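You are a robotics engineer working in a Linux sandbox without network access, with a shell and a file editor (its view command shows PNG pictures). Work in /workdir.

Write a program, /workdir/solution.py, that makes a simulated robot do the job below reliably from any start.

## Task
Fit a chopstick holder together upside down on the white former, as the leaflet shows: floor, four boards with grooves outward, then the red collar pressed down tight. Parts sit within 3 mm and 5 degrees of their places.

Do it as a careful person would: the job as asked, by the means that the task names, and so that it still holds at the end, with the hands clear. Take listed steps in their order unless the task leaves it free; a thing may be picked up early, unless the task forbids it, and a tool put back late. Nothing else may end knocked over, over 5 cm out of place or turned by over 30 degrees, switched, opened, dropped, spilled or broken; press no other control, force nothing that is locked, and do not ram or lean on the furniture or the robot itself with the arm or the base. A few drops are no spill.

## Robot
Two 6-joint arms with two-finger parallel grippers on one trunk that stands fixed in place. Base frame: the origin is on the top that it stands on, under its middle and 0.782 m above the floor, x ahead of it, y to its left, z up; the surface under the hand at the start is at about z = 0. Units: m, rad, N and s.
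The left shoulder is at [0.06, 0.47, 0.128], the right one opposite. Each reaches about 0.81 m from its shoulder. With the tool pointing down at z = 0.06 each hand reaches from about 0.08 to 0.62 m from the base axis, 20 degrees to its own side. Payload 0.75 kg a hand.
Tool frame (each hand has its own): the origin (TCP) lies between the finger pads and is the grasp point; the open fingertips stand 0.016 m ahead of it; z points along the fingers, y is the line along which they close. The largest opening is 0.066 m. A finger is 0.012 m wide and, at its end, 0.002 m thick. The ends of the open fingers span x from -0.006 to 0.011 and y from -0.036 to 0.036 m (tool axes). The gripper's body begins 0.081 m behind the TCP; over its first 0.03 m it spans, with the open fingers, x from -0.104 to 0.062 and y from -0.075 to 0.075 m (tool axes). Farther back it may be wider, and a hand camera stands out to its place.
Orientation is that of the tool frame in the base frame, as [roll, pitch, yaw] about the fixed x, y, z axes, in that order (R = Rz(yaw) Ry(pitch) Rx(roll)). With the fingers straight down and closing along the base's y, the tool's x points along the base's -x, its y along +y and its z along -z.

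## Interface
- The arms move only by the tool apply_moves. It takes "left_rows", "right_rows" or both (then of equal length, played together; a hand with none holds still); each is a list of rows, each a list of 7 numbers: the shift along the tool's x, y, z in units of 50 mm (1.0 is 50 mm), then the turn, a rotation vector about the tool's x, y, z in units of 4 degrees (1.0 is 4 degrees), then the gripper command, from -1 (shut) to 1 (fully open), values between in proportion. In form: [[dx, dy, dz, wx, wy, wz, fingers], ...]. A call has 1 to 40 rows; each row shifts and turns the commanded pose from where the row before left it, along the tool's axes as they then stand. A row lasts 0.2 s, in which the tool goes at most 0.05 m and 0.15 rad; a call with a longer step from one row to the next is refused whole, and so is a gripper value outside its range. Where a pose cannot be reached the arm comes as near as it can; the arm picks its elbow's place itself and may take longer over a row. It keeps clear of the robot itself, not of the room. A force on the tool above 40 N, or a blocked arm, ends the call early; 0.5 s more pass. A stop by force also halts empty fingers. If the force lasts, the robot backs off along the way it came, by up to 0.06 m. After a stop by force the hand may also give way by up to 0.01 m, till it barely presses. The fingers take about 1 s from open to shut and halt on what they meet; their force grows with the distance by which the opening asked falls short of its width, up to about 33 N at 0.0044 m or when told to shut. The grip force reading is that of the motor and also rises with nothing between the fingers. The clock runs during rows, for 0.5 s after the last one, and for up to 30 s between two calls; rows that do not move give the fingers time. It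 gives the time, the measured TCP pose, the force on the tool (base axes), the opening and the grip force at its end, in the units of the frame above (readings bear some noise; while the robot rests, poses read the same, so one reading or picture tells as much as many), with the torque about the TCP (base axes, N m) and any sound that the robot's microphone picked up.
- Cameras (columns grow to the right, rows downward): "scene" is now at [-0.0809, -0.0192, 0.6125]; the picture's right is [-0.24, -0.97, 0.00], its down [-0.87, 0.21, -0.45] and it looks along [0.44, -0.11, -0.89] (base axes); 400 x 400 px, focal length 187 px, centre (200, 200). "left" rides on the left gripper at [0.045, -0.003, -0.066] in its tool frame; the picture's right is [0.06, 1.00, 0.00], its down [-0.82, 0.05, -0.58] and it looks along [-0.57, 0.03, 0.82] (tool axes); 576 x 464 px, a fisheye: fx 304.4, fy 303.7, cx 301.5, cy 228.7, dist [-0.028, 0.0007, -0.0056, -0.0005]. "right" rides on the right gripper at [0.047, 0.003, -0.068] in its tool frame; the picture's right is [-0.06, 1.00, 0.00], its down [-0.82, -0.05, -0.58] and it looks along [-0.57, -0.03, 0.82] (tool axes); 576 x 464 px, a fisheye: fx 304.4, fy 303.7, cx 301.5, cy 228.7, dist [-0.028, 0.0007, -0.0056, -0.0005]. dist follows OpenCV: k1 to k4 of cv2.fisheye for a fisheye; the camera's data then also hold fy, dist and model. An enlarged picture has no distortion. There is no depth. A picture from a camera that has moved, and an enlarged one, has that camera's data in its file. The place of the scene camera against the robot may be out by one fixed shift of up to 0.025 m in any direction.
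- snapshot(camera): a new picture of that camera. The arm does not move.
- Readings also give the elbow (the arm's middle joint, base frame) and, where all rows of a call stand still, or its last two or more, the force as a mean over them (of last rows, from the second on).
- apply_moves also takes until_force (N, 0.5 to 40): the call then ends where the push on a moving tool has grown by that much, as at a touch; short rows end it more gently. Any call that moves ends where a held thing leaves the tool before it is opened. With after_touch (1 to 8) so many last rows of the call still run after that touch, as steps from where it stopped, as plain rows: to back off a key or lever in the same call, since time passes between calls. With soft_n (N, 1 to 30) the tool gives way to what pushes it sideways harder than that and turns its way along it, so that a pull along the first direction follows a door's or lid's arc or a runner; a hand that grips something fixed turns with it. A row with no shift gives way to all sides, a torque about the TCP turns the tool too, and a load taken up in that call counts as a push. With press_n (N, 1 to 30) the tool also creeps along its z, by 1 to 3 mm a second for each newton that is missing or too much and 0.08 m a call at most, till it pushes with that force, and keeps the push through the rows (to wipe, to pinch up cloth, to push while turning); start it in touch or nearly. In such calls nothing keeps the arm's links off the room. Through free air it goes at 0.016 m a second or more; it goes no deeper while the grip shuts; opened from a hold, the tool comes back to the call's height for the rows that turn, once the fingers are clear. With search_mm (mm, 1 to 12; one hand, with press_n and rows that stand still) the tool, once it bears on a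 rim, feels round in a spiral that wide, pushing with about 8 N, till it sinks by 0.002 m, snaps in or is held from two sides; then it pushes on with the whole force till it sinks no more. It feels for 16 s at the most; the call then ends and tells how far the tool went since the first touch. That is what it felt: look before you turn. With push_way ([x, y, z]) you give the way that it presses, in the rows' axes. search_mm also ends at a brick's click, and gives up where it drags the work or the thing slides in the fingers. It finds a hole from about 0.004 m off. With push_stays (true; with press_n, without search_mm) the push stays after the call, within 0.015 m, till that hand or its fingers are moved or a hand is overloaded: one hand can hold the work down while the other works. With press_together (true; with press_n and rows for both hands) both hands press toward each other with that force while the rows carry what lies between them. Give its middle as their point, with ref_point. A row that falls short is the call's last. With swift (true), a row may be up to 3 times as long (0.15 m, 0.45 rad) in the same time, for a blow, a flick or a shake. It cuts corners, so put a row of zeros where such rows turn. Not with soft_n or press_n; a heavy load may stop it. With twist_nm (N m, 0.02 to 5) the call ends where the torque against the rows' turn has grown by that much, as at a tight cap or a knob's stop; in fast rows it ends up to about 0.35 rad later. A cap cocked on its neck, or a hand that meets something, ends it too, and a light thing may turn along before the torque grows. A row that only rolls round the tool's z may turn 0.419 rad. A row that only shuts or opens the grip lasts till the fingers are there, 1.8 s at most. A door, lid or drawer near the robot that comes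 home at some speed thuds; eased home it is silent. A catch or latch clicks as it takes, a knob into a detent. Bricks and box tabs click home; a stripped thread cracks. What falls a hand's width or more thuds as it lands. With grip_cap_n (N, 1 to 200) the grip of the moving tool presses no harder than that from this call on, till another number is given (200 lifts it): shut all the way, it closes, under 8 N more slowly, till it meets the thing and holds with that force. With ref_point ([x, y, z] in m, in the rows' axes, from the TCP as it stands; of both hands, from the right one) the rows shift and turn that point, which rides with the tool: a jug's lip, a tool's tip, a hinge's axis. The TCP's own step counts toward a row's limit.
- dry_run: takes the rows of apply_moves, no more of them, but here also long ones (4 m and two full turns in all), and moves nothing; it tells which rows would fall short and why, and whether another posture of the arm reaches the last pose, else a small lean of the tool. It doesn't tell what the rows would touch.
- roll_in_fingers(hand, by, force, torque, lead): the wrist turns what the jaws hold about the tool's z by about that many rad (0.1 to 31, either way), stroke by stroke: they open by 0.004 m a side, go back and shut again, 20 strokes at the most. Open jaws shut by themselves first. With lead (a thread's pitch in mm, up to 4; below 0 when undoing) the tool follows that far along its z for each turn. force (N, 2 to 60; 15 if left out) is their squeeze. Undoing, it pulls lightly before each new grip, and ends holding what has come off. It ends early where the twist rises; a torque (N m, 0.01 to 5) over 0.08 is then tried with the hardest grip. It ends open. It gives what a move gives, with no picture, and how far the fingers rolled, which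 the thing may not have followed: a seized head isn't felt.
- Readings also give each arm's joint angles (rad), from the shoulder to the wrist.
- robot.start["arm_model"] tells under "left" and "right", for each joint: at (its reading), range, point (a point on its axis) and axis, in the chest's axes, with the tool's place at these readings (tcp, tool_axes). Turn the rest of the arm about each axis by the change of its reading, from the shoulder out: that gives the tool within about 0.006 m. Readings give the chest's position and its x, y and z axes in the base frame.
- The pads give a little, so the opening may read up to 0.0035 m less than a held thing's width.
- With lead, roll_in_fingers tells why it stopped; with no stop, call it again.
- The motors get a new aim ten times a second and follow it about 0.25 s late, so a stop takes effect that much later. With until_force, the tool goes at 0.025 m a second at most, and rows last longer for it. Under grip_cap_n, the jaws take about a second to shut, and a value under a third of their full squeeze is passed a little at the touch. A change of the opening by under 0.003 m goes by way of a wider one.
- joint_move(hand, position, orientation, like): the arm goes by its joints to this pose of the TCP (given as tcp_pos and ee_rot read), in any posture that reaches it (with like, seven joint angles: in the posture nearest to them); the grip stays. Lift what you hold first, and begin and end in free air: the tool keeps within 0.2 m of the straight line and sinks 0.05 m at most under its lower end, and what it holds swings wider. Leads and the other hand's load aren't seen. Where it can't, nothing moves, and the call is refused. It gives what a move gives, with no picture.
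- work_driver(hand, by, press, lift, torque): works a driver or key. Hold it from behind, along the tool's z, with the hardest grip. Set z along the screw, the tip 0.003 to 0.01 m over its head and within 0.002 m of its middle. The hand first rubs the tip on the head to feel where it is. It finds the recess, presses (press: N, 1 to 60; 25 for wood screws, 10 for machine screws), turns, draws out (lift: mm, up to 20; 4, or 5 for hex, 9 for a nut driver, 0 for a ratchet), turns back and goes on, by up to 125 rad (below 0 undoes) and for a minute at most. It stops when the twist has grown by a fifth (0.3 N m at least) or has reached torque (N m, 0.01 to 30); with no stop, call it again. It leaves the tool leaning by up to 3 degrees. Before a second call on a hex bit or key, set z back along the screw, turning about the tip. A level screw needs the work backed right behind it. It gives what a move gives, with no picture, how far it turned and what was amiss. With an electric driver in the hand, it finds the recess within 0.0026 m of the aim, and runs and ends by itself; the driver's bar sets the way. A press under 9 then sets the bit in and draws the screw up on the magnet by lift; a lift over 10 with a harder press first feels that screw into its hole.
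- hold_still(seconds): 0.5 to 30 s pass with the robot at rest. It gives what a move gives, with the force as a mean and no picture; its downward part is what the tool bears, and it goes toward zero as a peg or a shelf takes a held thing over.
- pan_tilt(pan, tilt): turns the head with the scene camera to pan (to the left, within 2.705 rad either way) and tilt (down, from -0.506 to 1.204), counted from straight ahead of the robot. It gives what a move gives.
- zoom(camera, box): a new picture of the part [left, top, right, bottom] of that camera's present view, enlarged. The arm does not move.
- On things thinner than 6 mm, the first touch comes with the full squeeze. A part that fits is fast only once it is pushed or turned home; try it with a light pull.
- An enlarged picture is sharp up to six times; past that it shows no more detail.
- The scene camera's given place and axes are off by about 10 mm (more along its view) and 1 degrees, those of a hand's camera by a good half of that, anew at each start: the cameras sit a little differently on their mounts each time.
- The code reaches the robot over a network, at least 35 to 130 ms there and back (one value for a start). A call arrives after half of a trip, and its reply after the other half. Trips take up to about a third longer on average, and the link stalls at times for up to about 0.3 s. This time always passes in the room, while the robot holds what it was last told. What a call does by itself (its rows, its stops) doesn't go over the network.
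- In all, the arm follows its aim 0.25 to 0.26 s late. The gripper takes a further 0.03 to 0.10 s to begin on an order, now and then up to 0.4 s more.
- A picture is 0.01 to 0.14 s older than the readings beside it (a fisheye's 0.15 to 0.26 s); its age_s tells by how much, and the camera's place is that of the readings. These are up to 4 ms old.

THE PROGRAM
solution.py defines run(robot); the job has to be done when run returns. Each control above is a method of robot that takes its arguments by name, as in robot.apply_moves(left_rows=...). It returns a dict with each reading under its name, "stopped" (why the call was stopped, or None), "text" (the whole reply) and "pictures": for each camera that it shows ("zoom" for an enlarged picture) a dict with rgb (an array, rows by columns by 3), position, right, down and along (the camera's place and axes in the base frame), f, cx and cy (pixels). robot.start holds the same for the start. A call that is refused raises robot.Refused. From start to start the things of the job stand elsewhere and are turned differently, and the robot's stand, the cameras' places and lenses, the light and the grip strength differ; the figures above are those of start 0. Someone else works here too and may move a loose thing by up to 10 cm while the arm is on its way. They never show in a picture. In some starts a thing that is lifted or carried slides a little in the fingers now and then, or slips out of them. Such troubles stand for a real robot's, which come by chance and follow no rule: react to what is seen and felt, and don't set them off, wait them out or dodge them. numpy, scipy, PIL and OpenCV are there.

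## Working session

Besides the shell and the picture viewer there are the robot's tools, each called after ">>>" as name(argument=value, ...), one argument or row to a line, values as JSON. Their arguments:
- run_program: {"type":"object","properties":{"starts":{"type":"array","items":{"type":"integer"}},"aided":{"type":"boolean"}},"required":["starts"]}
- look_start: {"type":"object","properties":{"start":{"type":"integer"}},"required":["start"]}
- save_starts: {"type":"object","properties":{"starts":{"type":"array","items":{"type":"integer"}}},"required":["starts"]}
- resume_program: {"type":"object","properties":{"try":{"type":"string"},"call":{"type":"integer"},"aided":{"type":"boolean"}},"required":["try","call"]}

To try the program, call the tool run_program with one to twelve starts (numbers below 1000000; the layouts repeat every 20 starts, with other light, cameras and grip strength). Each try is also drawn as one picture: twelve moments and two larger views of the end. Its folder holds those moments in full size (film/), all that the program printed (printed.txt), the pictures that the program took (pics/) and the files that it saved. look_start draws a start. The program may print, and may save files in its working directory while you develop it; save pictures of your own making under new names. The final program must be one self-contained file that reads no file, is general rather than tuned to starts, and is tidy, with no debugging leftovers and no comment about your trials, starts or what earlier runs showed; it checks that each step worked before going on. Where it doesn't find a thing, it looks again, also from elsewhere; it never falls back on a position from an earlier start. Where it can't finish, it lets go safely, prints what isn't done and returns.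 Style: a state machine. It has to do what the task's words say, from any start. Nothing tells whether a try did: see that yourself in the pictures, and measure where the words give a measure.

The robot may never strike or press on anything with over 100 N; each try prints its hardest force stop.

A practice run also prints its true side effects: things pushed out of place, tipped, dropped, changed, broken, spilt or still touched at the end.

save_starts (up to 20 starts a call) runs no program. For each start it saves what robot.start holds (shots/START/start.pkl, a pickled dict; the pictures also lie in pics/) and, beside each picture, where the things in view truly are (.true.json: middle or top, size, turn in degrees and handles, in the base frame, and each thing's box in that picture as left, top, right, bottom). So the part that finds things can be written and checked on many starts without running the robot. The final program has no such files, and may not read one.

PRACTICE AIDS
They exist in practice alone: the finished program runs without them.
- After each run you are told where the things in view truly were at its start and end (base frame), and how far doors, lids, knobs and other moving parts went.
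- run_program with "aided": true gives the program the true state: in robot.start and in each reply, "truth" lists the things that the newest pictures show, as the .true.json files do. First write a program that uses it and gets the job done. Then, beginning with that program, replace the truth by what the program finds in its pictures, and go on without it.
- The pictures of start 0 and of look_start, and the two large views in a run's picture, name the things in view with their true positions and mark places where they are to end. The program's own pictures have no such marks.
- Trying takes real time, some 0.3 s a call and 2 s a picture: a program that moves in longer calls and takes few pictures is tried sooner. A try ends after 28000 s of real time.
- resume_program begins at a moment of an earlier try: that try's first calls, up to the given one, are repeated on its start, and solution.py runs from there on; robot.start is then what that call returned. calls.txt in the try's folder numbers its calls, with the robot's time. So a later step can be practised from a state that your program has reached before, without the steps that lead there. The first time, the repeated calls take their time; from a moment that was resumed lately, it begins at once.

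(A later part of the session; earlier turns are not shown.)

```bash
cd /workdir; cat src/40_shapes.py src/60_parts.py src/10_math.py
```

```text
# ---------------------------------------------------------------- the things, in their own frames

TRAY_TOP = 9 * MM
PEDESTAL_TOP = 25 * MM
PLATE_TOP = 14 * MM
FORMER_TOP = 114 * MM
COLLAR_HEIGHT = 18 * MM
BOARD_THICKNESS = 5.5 * MM
TAPER = 6 / 118
FINGERTIP = np.array([3.4, 0, 16]) * MM
WIDEST = 66 * MM


def square(half, z):
    return np.array([[half, half, z], [-half, half, z], [-half, -half, z], [half, -half, z]]) * MM


def ring(corners):
    return list(zip(corners, np.roll(corners, -1, axis=0)))


def frame_walls(section):
    """The four mitred walls of a square frame with this cross section (half width, z)."""
    wall = np.array([[r, side * r, z] for r, z in section for side in (-1, 1)]) * MM
    return [apply(turn("z", k * np.pi / 2), wall) for k in range(4)]


def circle(radius, z):
    angles = np.arange(12) * np.pi / 6
    return np.c_[radius * np.cos(angles), radius * np.sin(angles), np.full(12, z)] * MM


def block(xs, ys, zs):
    return np.array([[x, y, z] for x in xs for y in ys for z in zs]) * MM


def solid(pieces):
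    """A shape that is only kept clear of, never looked for."""
    edges = [piece[[face[k - 1], face[k]]] for piece in pieces for face in ConvexHull(piece).simplices
             for k in range(3)]
    return Shape(edges, pieces=pieces, spacing=10 * MM)


def former_shape():
    foot, top, plate = square(29.55, 14), square(24.45, 114), square(64.7, 13.3)
    edges = ring(plate) + ring(square(46.25, 24)) + ring(square(39.15, 24))
    edges += ring(top) + list(zip(foot, top)) + ring(circle(2.3, 119))
    pieces = [np.r_[foot, top], np.r_[square(64.7, 0), plate]]
    return Shape(edges, pieces=pieces + frame_walls([(35.6, 14), (46.25, 14), (46.25, 24), (39.15, 24)]))


def floor_shape():
    bottom, top = square(23.9, 0), square(23.9, 5)
    return Shape(ring(top) + ring(bottom) + ring(circle(4.2, 5)), pieces=[np.r_[bottom, top]])


def board_shape(half):
    """A side board standing on its wide end: z up, grooves toward +x; half is that end's, in mm."""
    def width(z):
        return half - TAPER * z

    def face(side, outline):
        return np.c_[np.full(len(outline), side * BOARD_THICKNESS / 2), np.array(outline) * MM]

    def mirrored(outline):
        return [(-y, z) for y, z in reversed(outline)]

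    right = [(half, 0), (width(118), 118), (16.05, 118), (13.15, 109)]
    front, back = (face(side, right + mirrored(right)) for side in (1, -1))
    edges = ring(front)[:-1] + ring(back)[:-1] + list(zip(front, back))[1:-1]
    grooves = [face(1, [(width(z) - 1, z), (1 - width(z), z)]) for z in (22.5, 38.7, 75.3, 91.5)]
    body = [(half, 0), (width(109), 109)]
    leg = [(width(109), 109), (width(118), 118), (16.05, 118), (13.15, 109), (16, 90)]
    pieces = [np.r_[face(1, p), face(-1, p)] for p in (body + mirrored(body), leg, mirrored(leg))]
    return Shape(edges, grooves, pieces)


def collar_shape():
    section = [(44.45, 18), (33.85, 18), (32.4, 16.5), (32.4, 1.5), (33.85, 0), (44.45, 0)]
    edges = [edge for r, z in section for edge in ring(square(r, z))]
    pieces = frame_walls(section)
    for side in (1, -1):
        top, bottom = (np.array([[44.5, 10.8, z], [74.3, 10.8, z], [74.3, -10.8, z], [44.5, -10.8, z]])
                       * (side, 1, 1) * MM for z in (16.9, 1.2))
        edges += ring(top)[:3] + ring(bottom)[:3]
        pieces.append(np.r_[top, bottom])
    return Shape(edges, pieces=pieces)


def finger_shape(opening):
    """Both fingers in the tool frame, with the outline that their own camera sees."""
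    edges, pieces = [], []
    for side in (1, -1):
        corners = np.array([[8.4, 0.07, 16], [-1.6, 0.07, 16], [-14.0, 3.44, -19], [8.4, 1.58, 16],
                            [14.2, 15.1, -14], [-1.6, 1.6, 16], [-24, 6, -47], [-24, 25, -47],
                            [21, 4, -47], [21, 30, -47]]) * MM
        corners[:, 1] = side * (corners[:, 1] + opening / 2)
        edges += [corners[[0, 1]], corners[[1, 2]], corners[[3, 4]]]
        pieces.append(corners)
    return Shape(edges, pieces=pieces, spacing=0.7 * MM)


@cache
def hand_shape(opening):
    """The whole gripper in the tool frame: fingers, their roots, rail, camera blocks and wrist."""
    half = opening / 2 / MM
    pieces = [block((-24, 21), (side * (half + 4), side * (half + 36)), (-81, -47)) for side in (1, -1)]
    pieces += [block((-34, 34), (-104, 104), (-115, -78)), block((-106, -60), (-26, 26), (-128, -80)),
               block((30, 63), (-20, 20), (-112, -73)), block((-45, 45), (-45, 45), (-230, -115))]
    return solid(finger_shape(opening).pieces + pieces)


FORMER = former_shape()
FLOOR = floor_shape()
NARROW = board_shape(29.5)
WIDE = board_shape(35.0)
COLLAR = collar_shape()
RACK = solid([block((-11, 11), (-42, 42), (0, 18))])
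TRUNK = solid([block((-20, 20), (-20, 20), (0, 600))])
ARM_BASE = solid([np.r_[circle(75, 0), circle(75, 170)]])
HAND = hand_shape(WIDEST)


# ---------------------------------------------------------------- where parts rest, belong and are held

def fingers_at(point, lean, camera_side=1):
    """The tool with its fingertips at a point (mm), leaning toward +x, its camera on side +x or -x."""
    return (shift(*np.array(point) * MM) @ turn("y", lean * DEG) @ turn("z", np.pi * (camera_side > 0))
            @ DOWN @ shift(*-FINGERTIP))


@dataclass(eq=False)
class Hold:
    """A way for a hand to grip a part: the tool's pose in the part's frame and its width there."""
    hand: str
    tool: np.ndarray
    width: float
    can_place: bool = True
    behind: bool = False

    @property
    def opening(self):
        return min(WIDEST, self.width + 22 * MM)


@dataclass(eq=False)
class Kind:
    """A kind of part."""
    shape: Shape
    symmetry: int  # how many yaws leave it the same
    rest: np.ndarray  # its height on the tray
    top: np.ndarray  # points that show from above when it is in its place
    holds: list  # best first

    @property
    def is_board(self):
        return self.symmetry == 1


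@dataclass(eq=False)
class Loose:
    """A part that is not in its place yet."""
    kind: Kind
    pose: np.ndarray
    odd: bool


@dataclass(eq=False)
class Load:
    """A part in a hand: its pose there, and where it was taken."""
    shape: Shape
    hold: Hold
    in_hand: np.ndarray
    origin: np.ndarray


@dataclass(eq=False)
class Step:
    """A place on the former, and where the part in it was last seen (both in the former's frame)."""
    name: str
    kind: Kind
    seat: np.ndarray
    seen: np.ndarray = None
    pushes: int = 0

    @property
    def miss(self):
        """The twist from the seat to the part, about the part's middle."""
        middle = shift(*self.kind.shape.middle)
        return to_twist(inv(self.seat @ middle) @ self.seen @ middle)

    @property
    def stands_off(self):
        """Whether a board is there but does not lean on the former."""
        return self.seen is not None and self.miss[4] > 1.3 * DEG

    @property
    def seated(self):
        return self.seen is not None and norm(self.miss[:3]) < 3 * MM and norm(self.miss[3:]) < 5 * DEG


def board_kind(shape):
    def holds(hand, x, z, lean, side):
        width = 2 * (shape.points[:, 1].max() - TAPER * z * MM)
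        return [Hold(hand, turn("z", np.pi * behind) @ fingers_at((x, 0, z), lean, side), width,
                     lean < 10 and not behind, behind) for behind in (False, True)]

    def from_a_face(hand, z):
        leans = [(62, -1), (80, -1), (45, -1), (62, 1), (90, 1), (100, -1), (45, 1), (110, 1), (120, -1)]
        return [hold for lean, side in leans
                for hold in holds(hand, 5 * abs(np.cos(lean * DEG)) - 2.9, z, lean, side)]

    tops, tops_from_behind = zip(*(holds("right", x, z, lean, 1)
                                   for x, z, lean in ((3, 96, 6), (2, 101, 5), (1.5, 106, 4), (1, 110, 4))))
    return Kind(shape, 1, shift(z=TRAY_TOP), block([0], (-9, -3, 3, 9), [109]),
                [*tops, *holds("left", -5, 73, 62, -1), *from_a_face("left", 75), *holds("left", -1, 71, 58, -1),
                 *tops_from_behind, *from_a_face("right", 96), *from_a_face("right", 108)])


FLOOR_KIND = Kind(FLOOR, 4, shift(z=PEDESTAL_TOP), circle(15, 5), [
    Hold("right", fingers_at((x, 0, 5 * np.sin(lean * DEG) - depth), lean), 48 * MM)
    for x, depth in ((0, 4), (0, 1.2), (14, 1.2)) for lean in (20, 35, 8, 48)])
COLLAR_KIND = Kind(COLLAR, 2, shift(z=TRAY_TOP), square(39, 18), [
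    Hold("right", fingers_at((x, 0, 3), lean), 21.6 * MM) for x, lean in ((61, 0), (60, 20), (64, -15))])
NARROW_KIND = board_kind(NARROW)
WIDE_KIND = board_kind(WIDE)

BOARD_ENDS = np.array([[0, 0, 0], [0, 0, 0.1]])
COLLAR_BOTTOM = 61.6 * MM  # where it has wedged the boards tight


def beside_former(azimuth, radius, z=PLATE_TOP):
    """An upright board in the former's frame, grooves outward."""
    return turn("z", azimuth) @ shift(radius, 0, z)


def leaflet_steps():
    boards = [("right narrow", NARROW_KIND, 270), ("left narrow", NARROW_KIND, 90),
              ("near wide", WIDE_KIND, 180), ("far wide", WIDE_KIND, 360)]
    return ([Step("floor", FLOOR_KIND, shift(z=FORMER_TOP) @ turn("z", -np.pi / 2))]
            + [Step(f"{name} board", kind, beside_former(azimuth * DEG, 32.3 * MM) @ turn("y", -TAPER))
               for name, kind, azimuth in boards]
            + [Step("collar", COLLAR_KIND, shift(z=COLLAR_BOTTOM) @ turn("z", -np.pi / 2))])
"""Fits a chopstick holder together on its former: floor, four boards, collar.

Things are found by fitting edge models to enlarged pictures. Both arms are first calibrated on the
former. The right hand puts every part in its place; the left hand passes it the boards that it
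cannot reach. Class Job is the state machine.
"""
from contextlib import suppress
from dataclasses import dataclass, replace
from enum import Enum, auto
from functools import cache
from itertools import chain, islice, product

import cv2
import numpy as np
from scipy.spatial import ConvexHull
from scipy.spatial.transform import Rotation

MM = 1e-3
DEG = np.pi / 180
HANDS = ("left", "right")
inv = np.linalg.inv
norm = np.linalg.norm


# ---------------------------------------------------------------- poses (4 x 4 matrices)

def pose(rotation=None, position=(0, 0, 0)):
    T = np.eye(4)
    if rotation is not None:
        T[:3, :3] = rotation
    T[:3, 3] = position
    return T


def shift(x=0.0, y=0.0, z=0.0):
    return pose(position=(x, y, z))


def turn(axis, angle):
    i, j = {"x": (1, 2), "y": (2, 0), "z": (0, 1)}[axis]
    T = np.eye(4)
    T[i, i] = T[j, j] = np.cos(angle)
    T[j, i] = np.sin(angle)
    T[i, j] = -T[j, i]
    return T


def from_twist(v):
    return pose(cv2.Rodrigues(np.array(v[3:], float))[0], v[:3])


def to_twist(T):
    return np.r_[T[:3, 3], Rotation.from_matrix(T[:3, :3]).as_rotvec()]


def apply(T, points):
    return np.asarray(points) @ T[:3, :3].T + T[:3, 3]


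def yaw_of(T):
    return np.arctan2(T[1, 0] - T[0, 1], T[0, 0] + T[1, 1])


def tilt_of(T):
    return np.arccos(np.clip(T[2, 2], -1, 1))


def wrap(angle, period=2 * np.pi):
    return (angle + period / 2) % period - period / 2


def apart(A, B):
    return norm(A[:3, 3] - B[:3, 3])


def angle_between(A, B):
    return np.arccos(np.clip(((A[:3, :3] * B[:3, :3]).sum() - 1) / 2, -1, 1))


def alike(A, B):
    return apart(A, B) < 8 * MM and angle_between(A, B) < 8 * DEG


def spread(mm, degrees):
    """Standard deviations of a pose along and about its own axes."""
    return np.r_[np.ones(3) * mm * MM, np.ones(3) * degrees * DEG]
```

```bash
cd /workdir; cat src/30_vision.py
```

```text
# ---------------------------------------------------------------- fitting edge models to pictures

def half_spaces(corners):
    return np.unique(np.round(ConvexHull(corners).equations, 8), axis=0)


class Shape:
    """A thing's edges and dark lines as sample points, and its volume as convex pieces."""

    def __init__(self, edges, lines=(), pieces=(), spacing=2 * MM):
        points, ways, dark, owner = [], [], [], []
        for k, (a, b) in enumerate(np.array(list(edges) + list(lines), float)):
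            count = max(1, round(norm(b - a) / spacing))
            for s in (np.arange(count) + 0.5) / count:
                points.append(a + s * (b - a))
                ways.append((b - a) / count)
                dark.append(k >= len(edges))
                owner.append(k)
        self.points, self.ways = np.array(points), np.array(ways)
        self.dark, self.owner = np.array(dark), np.array(owner)
        self.pieces = [np.array(p, float) for p in pieces]
        self.planes = [half_spaces(p) for p in self.pieces]
        self.middle = (self.points.min(0) + self.points.max(0)) / 2
        self.thin_axis = np.ptp(self.points, axis=0).argmin()
        self.area = np.sort(np.ptp(self.points, axis=0))[1:].prod()

    def hides(self, points, eye, margin=-0.2 * MM):
        """Which of the points (in this shape's frame) the shape covers, seen from the eye."""
        hidden = np.zeros(len(points), bool)
        for planes in self.planes:
            a = points @ planes[:, :3].T + planes[:, 3] - margin
            b = planes[:, :3] @ eye + planes[:, 3] - margin
            t = a / np.where(a == b, 1e-12, a - b)
            enter = np.where((a > 0) & (b <= 0), t, 0).max(1)
            leave = np.where((a <= 0) & (b > 0), t, 1).min(1)
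            hidden |= ~((a > 0) & (b > 0)).any(1) & (enter < leave)
        return hidden

    def distance(self, points):
        """About how near the nearest of the points (in this shape's frame) comes; below 0 inside."""
        return min((points @ planes[:, :3].T + planes[:, 3]).max(1).min() for planes in self.planes)

    def gap(self, T, others):
        """The room between this shape, at this pose, and the nearest of the (shape, pose) pairs."""
        return min(min(self.distance(apply(inv(T) @ P, other.points)),
                       other.distance(apply(inv(P) @ T, self.points))) for other, P in others)


class Fit:
    """Where a shape was found: its pose, the share of its edges that match, and the pose's weight."""

    def __init__(self, view, in_camera, support, information, shown):
        self.view, self.in_camera = view, in_camera
        self.support, self.information, self.shown = support, information, shown

    @property
    def pose(self):
        return self.view.pose @ self.in_camera


def best(fits):
    return max(fits, key=lambda fit: fit.support)


class View:
    """A pinhole picture with the camera's pose."""

    BINS = 8

    def __init__(self, picture, camera_pose, camera="scene", joints=None):
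        self.camera, self.joints = camera, joints
        self.rgb = np.asarray(picture["rgb"], np.uint8)
        self.f = picture["f"]
        self.centre = np.array([picture["cx"], picture["cy"]]) - 0.5
        self.pose = camera_pose
        self.size = np.array(self.rgb.shape[1::-1])
        self.masked = np.zeros(self.rgb.shape[:2], np.uint8)
        self.smooth = cv2.GaussianBlur(self.rgb.astype(np.float32), (0, 0), 1.0)
        self._edges = None
        self._maps = {}

    def pixels(self, in_camera):
        return in_camera[..., :2] / np.maximum(in_camera[..., 2:], 1e-3) * self.f + self.centre

    def project(self, points):
        return self.pixels(apply(inv(self.pose), points))

    def on_level(self, pixels, z):
        """The points at height z that the pixels show."""
        pixels = np.atleast_2d(pixels)
        rays = np.c_[(pixels - self.centre) / self.f, np.ones(len(pixels))] @ self.pose[:3, :3].T
        return self.pose[:3, 3] + rays * (z - self.pose[2, 3]) / np.minimum(rays[:, 2:], -1e-3)

    def mask(self, corners, margin=5):
        """Leave out the part of the picture that a convex body covers."""
        hull = cv2.convexHull(np.clip(self.project(corners), -3e4, 3e4).astype(np.int32))
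        cv2.fillConvexPoly(self.masked, hull, 1)
        cv2.polylines(self.masked, [hull], True, 1, 2 * margin)
        self._edges, self._maps = None, {}

    def free(self, pixels):
        inside = ((pixels > 4) & (pixels < self.size - 5)).all(-1)
        u = np.clip(pixels, 0, self.size - 1).astype(int)
        return inside & (self.masked[u[..., 1], u[..., 0]] == 0)

    def colours(self, points):
        u = np.clip(self.project(points).round(), 0, self.size - 1).astype(int)
        return self.smooth[u[:, 1], u[:, 0]] + 1

    def edges(self):
        """For each edge direction, how strong an edge lies at each pixel (half size)."""
        if self._edges is None:
            tone = np.log(self.smooth + 30)
            gx, gy = cv2.Sobel(tone, -1, 1, 0), cv2.Sobel(tone, -1, 0, 1)
            xx, yy, xy = (cv2.GaussianBlur(cv2.transform(a, np.ones((1, 3))), (0, 0), 1.0)[::2, ::2]
                          for a in (gx * gx, gy * gy, gx * gy))
            power = np.hypot(xx - yy, 2 * xy)
            angle = 0.5 * np.arctan2(2 * xy, xx - yy)
            strength = power / (0.7 * cv2.dilate(power, np.ones((3, 3))) + 0.3 * power
                                + max(8 * np.median(power), 0.01))
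            self._edges = []
            for k in range(self.BINS):
                off = np.abs(wrap(angle - k * np.pi / self.BINS, np.pi))
                layer = (strength * np.clip((26 * DEG - off) / (12 * DEG), 0, 1)).astype(np.float32)
                layer[self.masked[::2, ::2] > 0] = 0.2
                layer[[0, -1]] = layer[:, [0, -1]] = 0.2
                self._edges.append(layer)
        return self._edges

    def ignore_edges_of(self, earlier):
        """Search only among the edges that an earlier picture from the same place does not have."""
        self._edges = [np.maximum(new - 1.5 * cv2.dilate(old, np.ones((3, 3))), 0)
                       for new, old in zip(self.edges(), earlier.edges())]
        self._maps = {}

    def edge_maps(self, reach):
        """For each edge direction, how strong an edge lies within reach of a pixel (half size)."""
        if reach not in self._maps:
            width = 2 * int(reach / 4) + 1
            self._maps[reach] = np.array([
                cv2.GaussianBlur(cv2.dilate(layer, np.ones((width, width))), (0, 0), reach / 4)
                for layer in self.edges()])
        return self._maps[reach]

    def normals(self, T, points, ways):
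        u = self.pixels(apply(T, points))
        along = self.pixels(apply(T, points + ways)) - u
        length = np.maximum(norm(along, axis=1), 1e-6)
        return u, np.c_[-along[:, 1], along[:, 0]] / length[:, None], length

    def jacobian(self, T, points, normals):
        """How far each point moves across its edge, in pixels, for a twist of the shape."""
        c = apply(T, points)
        g = np.c_[normals, -(normals * c[:, :2]).sum(1) / c[:, 2]] * self.f / c[:, 2:] @ T[:3, :3]
        return np.c_[g, np.cross(points, g)]

    def visible(self, shape, T, others, most, anywhere=False):
        """Indices of about evenly spaced sample points that the camera can see."""
        eye = inv(T)[:3, 3]
        u, _, length = self.normals(T, shape.points, shape.ways)
        index = np.flatnonzero(self.free(u) | anywhere)
        index = index[~shape.hides(shape.points[index], eye)]
        for other, other_pose in others:
            M = inv(other_pose) @ self.pose @ T
            index = index[~other.hides(apply(M, shape.points[index]), apply(M, eye), 0.0)]
        run = np.cumsum(length[index])
        if len(index) == 0:
            return index
        marks = np.linspace(0, run[-1], int(min(most, run[-1] / 4)) + 2)[1:-1]
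        return index[np.unique(np.searchsorted(run, marks))]

    def search(self, shape, T, sigma, pivot, others):
        """Random search, coarse to fine, for the poses whose edges lie best on the picture's."""
        index = self.visible(shape, T, others, 130)
        if len(index) < 12:
            return []
        rng = np.random.default_rng(0)
        T = T @ shift(*pivot)
        points, ways = shape.points[index] - pivot, shape.ways[index]
        J = self.jacobian(T, points, self.normals(T, points, ways)[1]) * sigma
        gain, axes = np.linalg.eigh(J.T @ J / len(J))
        gain = np.maximum(gain, 0)
        both = np.r_[points, points + ways].T.astype(np.float32)

        def score(x, reach):
            R = T[:3, :3] @ Rotation.from_rotvec(x[:, 3:] * sigma[3:]).as_matrix()
            c = (R.reshape(-1, 3).astype(np.float32) @ both).reshape(len(x), 3, -1)
            c += apply(T, x[:, :3] * sigma[:3])[:, :, None].astype(np.float32)
            p = c[:, :2] * (np.float32(self.f / 2) / np.maximum(c[:, 2:], np.float32(1e-3)))
            u, along = p[..., :len(points)], p[..., len(points):] - p[..., :len(points)]
            k = np.rint(np.arctan2(along[:, 0], -along[:, 1]) * (self.BINS / np.pi)).astype(np.int32)
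            maps = self.edge_maps(reach)
            col = np.clip(u[:, 0] + np.float32(self.centre[0] / 2 + 0.5), 0, maps.shape[2] - 1)
            row = np.clip(u[:, 1] + np.float32(self.centre[1] / 2 + 0.5), 0, maps.shape[1] - 1)
            hits = maps[k % self.BINS, row.astype(np.int32), col.astype(np.int32)]
            return hits.mean(1) - 0.003 * (x ** 2).sum(1)

        reaches = [r for r in (24, 16, 10) if r < 0.6 * np.sqrt(gain.sum())] + [6, 6, 4, 3, 2]
        count = int(np.clip(40 * np.prod(np.sqrt(1 + 6 * gain / reaches[0] ** 2)), 600, 8000))
        x = rng.normal(size=(count, 6))
        x[0] = 0
        merit = score(x, reaches[0])
        for reach, keep in zip(reaches, np.geomspace(60, 6, len(reaches)).astype(int)):
            x = x[np.argsort(-merit)[:keep]]
            for size in (0.3, 0.15):
                steps = rng.normal(size=(keep, 24, 6)) / np.sqrt(4 + gain / (size * reach) ** 2) @ axes.T
                steps[:, 0] = 0
                tried = x[:, None] + steps
                merits = score(tried.reshape(-1, 6), reach).reshape(keep, -1)
                x, merit = tried[np.arange(keep), merits.argmax(1)], merits.max(1)
        return [T @ from_twist(v * sigma) @ shift(*-pivot) for v in x[np.argsort(-merit)[:3]]]

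    def edge_offsets(self, u, normals, dark, reach):
        """The distance from each pixel, across its edge, to the likeliest edge, and its contrast."""
        k = np.arange(-reach - 4, reach + 5, dtype=np.float32)
        along = np.c_[normals[:, 1], -normals[:, 0]]
        profile = 0
        for side in (-3, -1.5, 0, 1.5, 3):
            grid = ((u + side * along)[:, None] + normals[:, None] * k[:, None]).astype(np.float32)
            profile = profile + cv2.remap(self.smooth, grid, None, cv2.INTER_LINEAR,
                                          borderMode=cv2.BORDER_REPLICATE) / 5
        grey = profile.mean(2)
        step = norm(profile[:, 4:-2] - profile[:, 2:-4], axis=2)
        dip = np.maximum((grey[:, 6:] + grey[:, :-6]) / 2 - grey[:, 3:-3], 0)
        g = np.where(dark[:, None], 1.5 * dip, step)
        a, b, c = g[:, :-2], g[:, 1:-1], g[:, 2:]
        contrast = b / (grey[:, 4:-4] + 30)
        liking = contrast / (contrast + 0.06) * np.exp(-0.5 * (k[4:-4] / reach / 0.7) ** 2)
        liking = liking * ((b >= a) & (b >= c))
        best = np.arange(len(u)), liking.argmax(1)
        a, b, c = a[best], b[best], c[best]
        offsets = k[4:-4][best[1]] + np.clip((a - c) / np.minimum(2 * (a - 2 * b + c), -1e-6), -1, 1)
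        return offsets, contrast[best] * (liking[best] > 0)

    def refine(self, shape, T, expected, sigma, pivot, others):
        """Robust least squares on sub-pixel edges."""
        to_pivot = np.eye(6)
        to_pivot[:3, 3:] = np.cross(pivot, np.eye(3))
        prior = to_pivot / sigma[:, None]
        for reach, scale in ((5, 2.0), (4, 1.4), (3, 1.0), (3, 0.8), (3, 0.8)):
            index = self.visible(shape, T, others, 400)
            if len(index) < 12:
                return Fit(self, T, 0.0, np.zeros((6, 6)), 0.0)
            points = shape.points[index]
            u, normals, _ = self.normals(T, points, shape.ways[index])
            offsets, contrast = self.edge_offsets(u, normals, shape.dark[index], reach)
            trust = np.clip(contrast / 0.025 - 0.4, 0, 1)
            J = self.jacobian(T, points, normals)
            away = to_twist(shift(*-pivot) @ inv(expected) @ T @ shift(*pivot)) / sigma
            step = np.zeros(6)
            for _ in range(4):
                weight = trust / (1 + ((offsets - J @ step) / scale) ** 2) ** 2
                information = J.T @ (J * weight[:, None]) / 2
                step = np.linalg.solve(information + prior.T @ prior,
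                                       J.T @ (weight * offsets) / 2 - prior.T @ away)
            T = T @ from_twist(step)
        support = np.mean(trust * np.exp(-0.5 * (offsets - J @ step) ** 2))
        area = cv2.contourArea(cv2.convexHull(u.astype(np.float32))) * (apply(T, shape.middle)[2] / self.f) ** 2
        return Fit(self, T, support, information, area / shape.area)

    def find(self, shape, expected, sigma, others=(), pivot=None):
        """Fit the shape near its expected pose; others are (shape, pose) that may cover it."""
        pivot = shape.middle if pivot is None else np.array(pivot, float)
        expected = inv(self.pose) @ expected
        starts = self.search(shape, expected, sigma, pivot, others) + [expected]
        return best(self.refine(shape, T, expected, sigma, pivot, others) for T in starts)

    def shows_lines(self, shape, T, others=()):
        """Whether the shape's dark lines are where this pose has them."""
        T = inv(self.pose) @ T
        index = self.visible(shape, T, others, 400)
        index = index[shape.dark[index]]
        if len(index) == 0:
            return False
        u, normals, _ = self.normals(T, shape.points[index], shape.ways[index])
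        offsets, contrast = self.edge_offsets(u, normals, shape.dark[index], 3)
        return np.mean((contrast > 0.08) & (np.abs(offsets) < 2)) > 0.5

    def scan(self, shape, resting, yaws, count=4, step=5 * MM):
        """Likely poses of a shape that rests anywhere in the picture, at any of these yaws."""
        found = []
        tile = self.size[0] / 3
        for corner in np.ndindex(3, 3):
            level = apply(resting, shape.middle)
            middle = self.on_level((np.array(corner) + 0.5) * tile, level[2])[0]
            pitch = step * self.f / norm(middle - self.pose[:3, 3])
            if pitch < 1.5:
                continue
            grid = np.mgrid[0:tile:pitch, 0:tile:pitch].reshape(2, -1).T + np.array(corner) * tile
            spots = self.on_level(grid, level[2])
            moves = ((spots - middle) @ self.pose[:3, :3]).astype(np.float32)
            maps = self.edge_maps(min((4, 6, 10, 16, 24), key=lambda reach: abs(reach - 1.4 * pitch)))
            for yaw in yaws:
                turned = turn("z", yaw) @ shift(*-level) @ resting
                T = inv(self.pose) @ shift(*middle) @ turned
                index = self.visible(shape, T, (), 70, anywhere=True)
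                u, normals, _ = self.normals(T, shape.points[index], shape.ways[index])
                if len(index) < 12 or np.linalg.eigvalsh(np.cov(u.T))[0] < (1.3 * pitch) ** 2:
                    continue
                k = np.rint(np.arctan2(normals[:, 1], normals[:, 0]) * self.BINS / np.pi).astype(int)
                u = self.pixels(apply(T, shape.points[index]).astype(np.float32) + moves[:, None])
                u = np.clip(u / 2 + 0.5, 0, maps.shape[1] - 1).astype(np.int32)
                merit = maps[k % self.BINS, u[..., 1], u[..., 0]].sum(1) / max(len(index), 30)
                found += [(merit[i], spots[i], shift(*spots[i]) @ turned) for i in np.argsort(-merit)[:12]]
        kept = []
        for _, spot, T in sorted(found, key=lambda entry: -entry[0]):
            if len(kept) < count and all(norm(spot - other) > 25 * MM for other, _ in kept):
                kept.append((spot, T))
        return [T for _, T in kept]

    def templates(self, shape):
        """A flat shape seen from all sides: its turn in the camera's axes, and edge points and ways."""
        faces = [turn("y", side * np.pi / 2) for side in (1, -1)] if shape.dark.any() else [np.eye(4)]
        aspects = [turn("x", slant * DEG) @ turn("z", side) @ face for face in faces
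                   for slant in (0, 25, 40, 52, 62, 70)
                   for side in np.linspace(0, 2 * np.pi, 1 + int(0.3 * slant), endpoint=False)]
        turns, points, ways = [], [], []
        for aspect in aspects:
            index = np.resize(self.visible(shape, shift(z=0.4) @ aspect @ shift(*-shape.middle), (), 56, True), 56)
            for spin in np.arange(0, 360, 9) * DEG:
                turns.append((turn("z", spin) @ aspect)[:3, :3])
                points.append((shape.points[index] - shape.middle) @ turns[-1].T)
                ways.append(shape.ways[index] @ turns[-1].T)
        return np.array(turns), np.array(points), np.array(ways)

    def sweep(self, shape, count=30, step=5 * MM):
        """Likely poses of a shape that lies, stands or leans anywhere on the bench, as (worth, pose)."""
        turns, points, ways = self.templates(shape)
        breadth = np.linalg.det(points[..., :2].swapaxes(1, 2) @ points[..., :2]) ** 0.1
        found, tile = [], self.size[0] / 5
        for corner in np.ndindex(5, 5):
            middle = (np.array(corner) + 0.5) * tile
            toward = self.turned_toward(middle)
            up = self.pose[2, :3] @ toward
            if up[2] > -0.4:
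                continue
            distances = (0.008 - (points @ up).min(1) - self.pose[2, 3]) / up[2]
            placed = points + distances[:, None, None] * (0, 0, 1)
            u = self.pixels(placed @ toward.T)
            along = self.pixels((placed + ways) @ toward.T) - u
            k = np.rint(np.arctan2(along[..., 0], -along[..., 1]) * self.BINS / np.pi).astype(int)
            pitch = step * self.f / distances.mean()
            maps = self.edge_maps(min((4, 6, 10, 16, 24), key=lambda reach: abs(reach - 1.4 * pitch)))
            pad = maps.shape[1]
            maps = np.pad((200 * maps).astype(np.uint8), ((0, 0), (pad, pad), (pad, pad)))
            spots = np.mgrid[0:tile:pitch, 0:tile:pitch].reshape(2, -1).T + np.array(corner) * tile
            bases = (np.rint(spots / 2).astype(int) + pad) @ (1, 3 * pad)
            offsets = np.rint((u - middle) / 2).astype(int) @ (1, 3 * pad) + k % self.BINS * maps[0].size
            merit = sum(maps.take(column[:, None] + bases).astype(np.uint16) for column in offsets.T)
            worth = (merit.max(1) - merit.mean() / 2) * breadth
            for i in np.argsort(worth)[-60:]:
                T = pose(self.turned_toward(spots[merit[i].argmax()])) @ pose(turns[i], (0, 0, distances[i]))
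                found.append((worth[i], self.pose @ T))
        kept = []
        for worth, T in sorted(found, key=lambda entry: -entry[0]):
            near = [P for _, P in kept if apart(P, T) < 25 * MM]
            if len(kept) < count and len(near) < 6 and all(angle_between(P, T) > 25 * DEG for P in near):
                kept.append((worth, T))
        return [(worth, T @ shift(*-shape.middle)) for worth, T in kept]

    def turned_toward(self, pixel):
        """The camera's axes, turned so as to look through this pixel."""
        x, y = (pixel - self.centre) / self.f
        return (turn("y", np.arctan(x)) @ turn("x", -np.arctan2(y, np.hypot(x, 1))))[:3, :3]
```

```bash
cd /workdir; cat src/50_arm.py; cat dev/inject.py
```

```text
# ---------------------------------------------------------------- the arms

DOWN = pose(np.diag([-1.0, 1.0, -1.0]))
CLEAR_HEIGHT = 0.15
ROW_UNITS = spread(50, 4)
SMALLEST_STEP = 0.005  # in row units; the arm does not follow less


class Trouble(Exception):
    """A step did not work out; the weight is how much of the patience that uses up."""

    def __init__(self, reason, weight=1):
        super().__init__(reason)
        self.weight = weight


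class Linkage:
    """One arm's geometry: waist, shoulder, elbow and a roll-pitch-roll wrist."""

    LOWEST = np.array([-3.0, -1.55, 0.2, -2.2, 0.25, -3.0])
    HIGHEST = np.array([3.0, 1.41, 2.8, 2.2, 2.18, 3.0])

    def __init__(self, model, chest):
        points = np.array(model["point"])
        self.shoulder = points[1] + chest
        self.upper = norm(points[3] - points[1])
        self.fore = norm(points[5] - points[3])
        self.hand = norm(model["tcp"] - points[5])

    def frames(self, q):
        """Elbow, wrist and tool poses."""
        elbow = shift(*self.shoulder) @ turn("z", q[0]) @ turn("y", q[1]) @ shift(z=self.upper)
        wrist = elbow @ turn("y", q[2]) @ shift(z=self.fore) @ turn("z", q[3])
        return elbow, wrist, wrist @ turn("y", q[4]) @ turn("z", q[5]) @ shift(z=self.hand)

    def forward(self, q):
        return self.frames(q)[2]

    def joints(self, T):
        w = T[:3, 3] - self.hand * T[:3, 2] - self.shoulder
        waist = np.arctan2(w[1], w[0])
        bend = (w @ w - self.upper ** 2 - self.fore ** 2) / (2 * self.upper * self.fore)
        elbow = np.arccos(np.clip(bend, -1, np.cos(self.LOWEST[2])))
        shoulder = np.arctan2(np.hypot(w[0], w[1]), w[2]) - np.arctan2(
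            self.fore * np.sin(elbow), self.upper + self.fore * np.cos(elbow))
        M = (turn("z", waist) @ turn("y", shoulder + elbow)).T @ T
        return np.array([waist, shoulder, elbow, np.arctan2(M[1, 2], M[0, 2]),
                         np.arccos(np.clip(M[2, 2], -1, 1)), np.arctan2(M[2, 1], -M[2, 0])])

    def allows(self, q):
        return ((q > self.LOWEST + 0.04) & (q < self.HIGHEST - 0.04)).all()

    def gravity(self, q):
        """Roughly, the torques (N m) that the arm's own weight puts on its joints."""
        elbow, wrist, tool = self.frames(q)
        hand = apply(tool, (-0.015, 0, -0.11))
        e, w = elbow[:3, 3], wrist[:3, 3]
        at_wrist = 7 * (hand - w)
        at_elbow = at_wrist + 11 * (w - e)
        at_shoulder = at_elbow + 19 * (e - self.shoulder)
        levers = np.array([at_shoulder, at_elbow, at_wrist, at_wrist, at_wrist])
        axes = np.array([elbow[:3, 1], elbow[:3, 1], wrist[:3, 2], wrist[:3, 1], tool[:3, 2]])
        return np.r_[0, levers[:, 0] * axes[:, 1] - levers[:, 1] * axes[:, 0]]


class Calibration:
    """Joint offsets, sag, camera mounts and the former's pose, from sightings of it and of the fingers."""

    PARTS = {"left": slice(0, 18), "right": slice(18, 36), "scene": slice(36, 42), "former": slice(42, 48)}

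    def __init__(self, linkages, mounts, scene):
        self.linkages, self.mounts = linkages, dict(mounts, scene=scene)
        arm = np.r_[np.array([1, 1, 1, 3, 3, 5]) * DEG, np.array([0.01, 1, 1, 8, 8, 8]) * 1e-3,
                    spread([4, 4, 9], 0.8)]
        self.sigma = np.r_[arm, arm, spread(18, 1.2), spread([100, 100, 0.7], [0.1, 0.1, 20])]
        self.x = np.zeros(48)
        self.first_former = np.eye(4)
        self.sightings = []

    def joint_error(self, hand, q):
        x = self.x[self.PARTS[hand]]
        return x[:6] + x[6:12] * self.linkages[hand].gravity(q)

    def tool(self, hand, q):
        return self.linkages[hand].forward(q + self.joint_error(hand, q))

    def mount(self, camera):
        return self.mounts[camera] @ from_twist(self.x[self.PARTS[camera]][-6:])

    def camera(self, camera, q):
        return self.mount(camera) if camera == "scene" else self.tool(camera, q) @ self.mount(camera)

    @property
    def former(self):
        return self.first_former @ from_twist(self.x[self.PARTS["former"]])

    def set_former(self, T):
        """Begin anew with a former that stands about there."""
        self.first_former = T
        self.x[self.PARTS["former"]] = 0
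        self.sightings = [s for s in self.sightings if s["thing"] != "former"]

    def add(self, thing, fit):
        slack = spread(0.15, 0.15) if thing == "fingers" else spread(0.25, 0.1)
        covariance = inv(fit.information + np.diag(spread(50, 20) ** -2)) + np.diag(slack ** 2)
        self.sightings.append({"thing": thing, "camera": fit.view.camera, "q": fit.view.joints, "at": None,
                               "seen": fit.in_camera, "weight": np.linalg.cholesky(inv(covariance)).T})
        self.solve()

    def miss(self, s):
        if s["thing"] == "fingers":
            expected = inv(self.mount(s["camera"]))
        else:
            expected = inv(self.camera(s["camera"], s["q"])) @ self.former
        return s["weight"] @ to_twist(inv(s["seen"]) @ expected)

    def linearise(self, s):
        s["at"], s["miss"], s["slope"] = self.x.copy(), self.miss(s), np.zeros((6, len(self.x)))
        for i in np.r_[self.PARTS[s["camera"]], self.PARTS["former"]]:
            self.x[i] += 1e-6
            s["slope"][:, i] = (self.miss(s) - s["miss"]) / 1e-6
            self.x[i] -= 1e-6

    def solve(self):
        for _ in range(8):
            normal, pull = np.diag(self.sigma ** -2), -self.x / self.sigma ** 2
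            for s in self.sightings:
                fresh = s["at"] is None
                if fresh or np.abs(self.x - s["at"]).max() > 0.004:
                    self.linearise(s)
                miss = s["miss"] + s["slope"] @ (self.x - s["at"])
                weight = 1.0 if fresh else 1 / (1 + miss @ miss / 36)
                normal += weight * s["slope"].T @ s["slope"]
                pull -= weight * s["slope"].T @ miss
            self.x += np.linalg.solve(normal, pull)


class Arm:
    """Moves one hand to true poses, making up for joint offsets and friction."""

    def __init__(self, rig, name, linkage):
        self.rig, self.name, self.linkage = rig, name, linkage
        self.aim, self.aim_known = self.read_pose(), False
        self.fingers = WIDEST
        self.load = None
        self.lag_up = np.array([2.5, -2.0, 0.0, 3.5, 3.0, 3.0]) * 1e-3
        self.lag_down = np.array([-2.0, -24.0, -15.0, -3.5, -4.0, -3.5]) * 1e-3

    def reading(self, key):
        return self.rig.state[f"{self.name}_{key}"]

    def read_pose(self):
        return pose(Rotation.from_euler("xyz", self.reading("ee_rot")).as_matrix(), self.reading("tcp_pos"))

    @property
    def joints(self):
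        return self.linkage.joints(self.read_pose())

    @property
    def pose(self):
        return self.rig.calibration.tool(self.name, self.joints)

    @property
    def opening(self):
        return self.reading("opening")

    @property
    def load_pose(self):
        return self.pose @ self.load.in_hand

    def joints_for(self, T):
        """The joint readings at which the tool truly has this pose."""
        q = self.linkage.joints(T)
        error = self.rig.calibration.joint_error
        return q - error(self.name, q - error(self.name, q))

    def reaches(self, *poses):
        return all(self.linkage.allows(self.joints_for(T)) for T in poses)

    def line(self, A, B, step):
        """Poses along the straight way or, where the wrist cannot follow that, along the joints' own way."""
        M = inv(A) @ B
        roll = yaw_of(M)
        swing = to_twist(M @ turn("z", -roll))[3:]
        for roll in (roll, roll - np.sign(roll) * 2 * np.pi):
            count = int(max(norm(M[:3, 3]) / step, (norm(swing) + abs(roll)) / 0.12)) + 1
            poses = [A @ from_twist(s * np.r_[M[:3, 3], swing]) @ turn("z", s * roll)
                     for s in np.arange(count + 1) / count]
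            joints = wrap(np.array([self.joints_for(T) for T in poses]))
            if np.abs(np.diff(joints, axis=0)).max() < 0.6:
                return poses[1:]
        count = int(max(norm(M[:3, 3]) / step, np.abs(joints[-1] - joints[0]).max() / 0.1)) + 2
        return [self.rig.calibration.tool(self.name, q) for q in np.linspace(joints[0], joints[-1], count)[1:]]

    def take_aim(self):
        """Command the pose that the arm has, so that it is known where the next rows begin."""
        with suppress(self.rig.robot.Refused):
            aim = self.read_pose()
            self.rig.state = self.rig.robot.joint_move(
                hand=self.name, position=self.reading("tcp_pos"), orientation=self.reading("ee_rot"),
                like=self.reading("joint angles"))
            self.aim, self.aim_known = aim, True

    def send(self, aims, rest=1, **options):
        """Play commanded poses as rows; a stop is trouble."""
        if not self.aim_known:
            self.take_aim()
        rows, fingers = [], float(np.clip(2 * self.fingers / WIDEST - 1, -1, 1))
        for aim in aims:
            v = to_twist(inv(self.aim) @ aim)
            count = int(max(norm(v[:3]) / 0.048, norm(v[3:]) / 0.145)) + 1
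            for left in range(count, 0, -1):
                row = to_twist(inv(self.aim) @ aim) / left / ROW_UNITS
                row[np.abs(row) < SMALLEST_STEP] = 0
                self.aim = self.aim @ from_twist(row * ROW_UNITS)
                rows.append([*row.tolist(), fingers])
        rows += [[0.0] * 6 + [fingers]] * rest
        for first in range(0, len(rows), 40):
            reply = self.rig.robot.apply_moves(**{f"{self.name}_rows": rows[first:first + 40]}, **options)
            self.rig.state = reply
            if reply["stopped"] or "out of reach" in reply["text"]:
                self.aim, self.aim_known = self.read_pose(), "commanded pose is now" in reply["text"]
                raise Trouble(reply["stopped"] or f"the {self.name} arm fell short")

    def move(self, *goals, step=25 * MM, rest=1, **options):
        """Go through the poses in straight lines, each joint's command leading it by its friction."""
        q, here, aims = self.joints, self.pose, []
        lead = np.clip(self.linkage.joints(self.aim) - q, self.lag_down, self.lag_up)
        for goal in goals:
            for T in self.line(here, goal, step):
                wanted = np.clip(self.joints_for(T), Linkage.LOWEST, Linkage.HIGHEST)
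                lead = np.clip(lead + 3 * wrap(wanted - q), self.lag_down, self.lag_up)
                aims.append(self.linkage.forward(wanted + lead))
                q = wanted
            here = goal
        self.send(aims, rest, **options)
        surprise = np.clip(wrap(q - self.joints), -0.008, 0.008)
        for lag in (self.lag_up, self.lag_down):
            lag += 0.2 * surprise * (lead == lag)
        self.lag_up = np.maximum(self.lag_up, self.lag_down + 0.002)

    def off(self, goal, points):
        """The largest miss of these tool points: sideways, or half the one in height."""
        miss = apply(self.pose, points) - apply(goal, points)
        return max(norm(miss[:, :2], axis=1).max(), np.abs(miss[:, 2]).max() / 2)

    def settle(self, goal, points=(FINGERTIP,), within=0.7 * MM, tries=10):
        """Nudge the joints till these tool points are where the goal has them."""
        wanted = self.joints_for(goal)
        for tried in range(tries):
            if self.off(goal, points) < within * (1 + tried / tries):
                return
            q = self.joints
            lead = np.clip(self.linkage.joints(self.aim) - q, self.lag_down - 0.012, self.lag_up + 0.012)
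            lead = np.clip(lead + wrap(wanted - q) * (2, 4, 3, 0.5, 0.5, 0.5),
                           np.minimum(lead, self.lag_down + 0.002), np.maximum(lead, self.lag_up - 0.002))
            self.send([self.linkage.forward(wanted + lead)])

    def grip(self, opening):
        self.fingers = opening
        self.send([], rest=3)

    def raised(self, T):
        """The pose, lifted till the hand and its load pass over everything on the bench."""
        points = np.concatenate(HAND.pieces)
        if self.load:
            points = np.r_[points, apply(self.load.in_hand, self.load.shape.points)]
        return shift(z=max(0, CLEAR_HEIGHT - apply(T, points)[:, 2].min())) @ T

    def travel(self, goal):
        """Straight up, across at a safe height, straight down."""
        start = self.raised(self.pose)
        if apart(start, self.pose) > 5 * MM:
            self.move(start)
        self.take_aim()
        self.move(start, *map(self.raised, self.line(start, self.raised(goal), 0.04)), goal, step=0.042)
        if self.off(goal, [FINGERTIP]) > 0.02:
            raise Trouble(f"the {self.name} hand did not get there")

    def rise(self, height, step=10 * MM):
        self.move(shift(z=height) @ self.pose, step=step)

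    def holding(self, T):
        """The tool's pose that gives the load this one."""
        return T @ inv(self.load.in_hand)

    def carry(self, *poses, **options):
        self.move(*map(self.holding, poses), **options)

    def bring(self, T, points):
        """Carry the load to a pose nearby, with care for these points of it."""
        self.carry(T, step=8 * MM)
        self.settle(self.holding(T), apply(self.load.in_hand, points), 0.6 * MM)


class Rig:
    """The robot: its arms, its cameras and what is known of their errors."""

    def __init__(self, robot):
        self.robot, self.state = robot, robot.start
        self.lenses = robot.start["pictures"]
        chest = np.array(robot.start["chest position"])
        linkages = {hand: Linkage(robot.start["arm_model"][hand], chest) for hand in HANDS}
        self.arms = {hand: Arm(self, hand, linkages[hand]) for hand in HANDS}
        self.body = [(TRUNK, np.eye(4))] + [(ARM_BASE, shift(*linkages[hand].shoulder[:2])) for hand in HANDS]
        mounts = {hand: inv(self.arms[hand].read_pose()) @ self.stated_pose(self.lenses[hand]) for hand in HANDS}
        self.calibration = Calibration(linkages, mounts, self.stated_pose(self.lenses["scene"]))

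    @staticmethod
    def stated_pose(picture):
        u, _, v = np.linalg.svd(np.c_[picture["right"], picture["down"], picture["along"]])
        return pose(u @ v, picture["position"])

    def box(self, camera, in_camera, margin):
        """The square of the camera's whole view that holds the points and a margin (rad) round them."""
        lens = self.lenses[camera]
        side = np.maximum(norm(in_camera[:, :2], axis=1, keepdims=True), 1e-9)
        angle = np.minimum(np.arctan2(side, in_camera[:, 2:]), 1.2)
        radius = angle if lens.get("model") == "fisheye" else np.tan(angle)
        size = np.array(lens["rgb"].shape[1::-1])
        u = np.clip(in_camera[:, :2] / side * radius * lens["f"] + (lens["cx"], lens["cy"]), 0, size)
        half = np.clip(np.ptp(u, axis=0).max() / 2 + margin * lens["f"], size[0] / 12, 0.4 * size[1])
        middle = np.clip((u.min(0) + u.max(0)) / 2, half, size - half)
        return np.r_[middle - half, middle + half].round().tolist()

    def look(self, camera, points, margin=0.06):
        """An enlarged picture of these points, with the camera's true pose."""
        arm = self.arms.get(camera)
        expected = self.calibration.camera(camera, arm and arm.joints)
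        box = self.box(camera, apply(inv(expected), np.atleast_2d(points)), margin)
        picture = self.robot.zoom(camera=camera, box=box)["pictures"]["zoom"]
        q = arm and arm.linkage.joints(self.stated_pose(picture) @ inv(self.calibration.mounts[camera]))
        return View(picture, self.calibration.camera(camera, q), camera, q)

    def tool_in(self, view):
        """The pose of the hand that took the picture."""
        return view.pose @ inv(self.calibration.mount(view.camera))

    def mask_fingers(self, view):
        for piece in finger_shape(self.arms[view.camera].opening).pieces:
            view.mask(apply(self.tool_in(view), piece))
        return view

    def learn(self, thing, fit):
        self.calibration.add(thing, fit)
        fit.view.pose = self.calibration.camera(fit.view.camera, fit.view.joints)


# ---- fault injection: drop each part once
_send3=Arm.send; _INJ=dict(rng=None,left=None,done=set(),job=None)
_pick=Job.pick
def _pick2(self):
    _INJ['job']=self
    if _INJ['rng'] is None: _INJ['rng']=np.random.default_rng(int(abs(self.rig.calibration.mounts['scene'][:3,3]).sum()*1e7))
    r=_INJ['rng']
    if self.step.name not in _INJ['done'] and _INJ['left'] is None:
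        _INJ['done'].add(self.step.name)
        far={'floor':.35,'collar':.55,'right narrow board':.3}.get(self.step.name,.7)
        _INJ['left']=r.uniform(.02,.045) if r.random()<.4 else r.uniform(.045,far)
        if r.random()<.3: _INJ['left']=None
    return _pick(self)
Job.pick=_pick2
def _send4(self,aims,*a,**k):
    job=_INJ['job']
    if self.load and _INJ['left'] is not None and self.fingers==0 and sum(bool(x.load) for x in job.arms)==1:
        P=self.aim
        for i,T in enumerate(aims):
            _INJ['left']-=apart(P,T) if i else 0; P=T
            if _INJ['left']<0:
                _INJ['left']=None; _send3(self,aims[:i+1],0)
                print('INJECT',job.step.name,self.rig.tag,self.name,sh(self.load_pose),'call',self.rig.robot._n,'pic',len(_LOG))
                self.fingers=min(WIDEST,self.opening+.005); _send3(self,aims[i+1:i+2],2); _send3(self,[shift(z=z)@self.aim for z in (.01,.02,.03,.04)],2); self.fingers=0; _send3(self,[],2)
                raise Trouble('injected drop')
    return _send3(self,aims,*a,**k)
Arm.send=_send4
MOST_TROUBLES=60
_recover=Job.recover
def _recover2(self):
    n=self.step.name if self.step else 'end'; _INJ[n]=_INJ.get(n,0)+1
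    return State.FINISH if _INJ[n]>6 else _recover(self)
Job.recover=_recover2
_survey=Job.survey
def _survey2(self):
    try: return _survey(self)
    except Trouble as t:
        print('Trouble (dev stop)',t)
        if t.weight>1: return State.FINISH
        raise
Job.survey=_survey2
```

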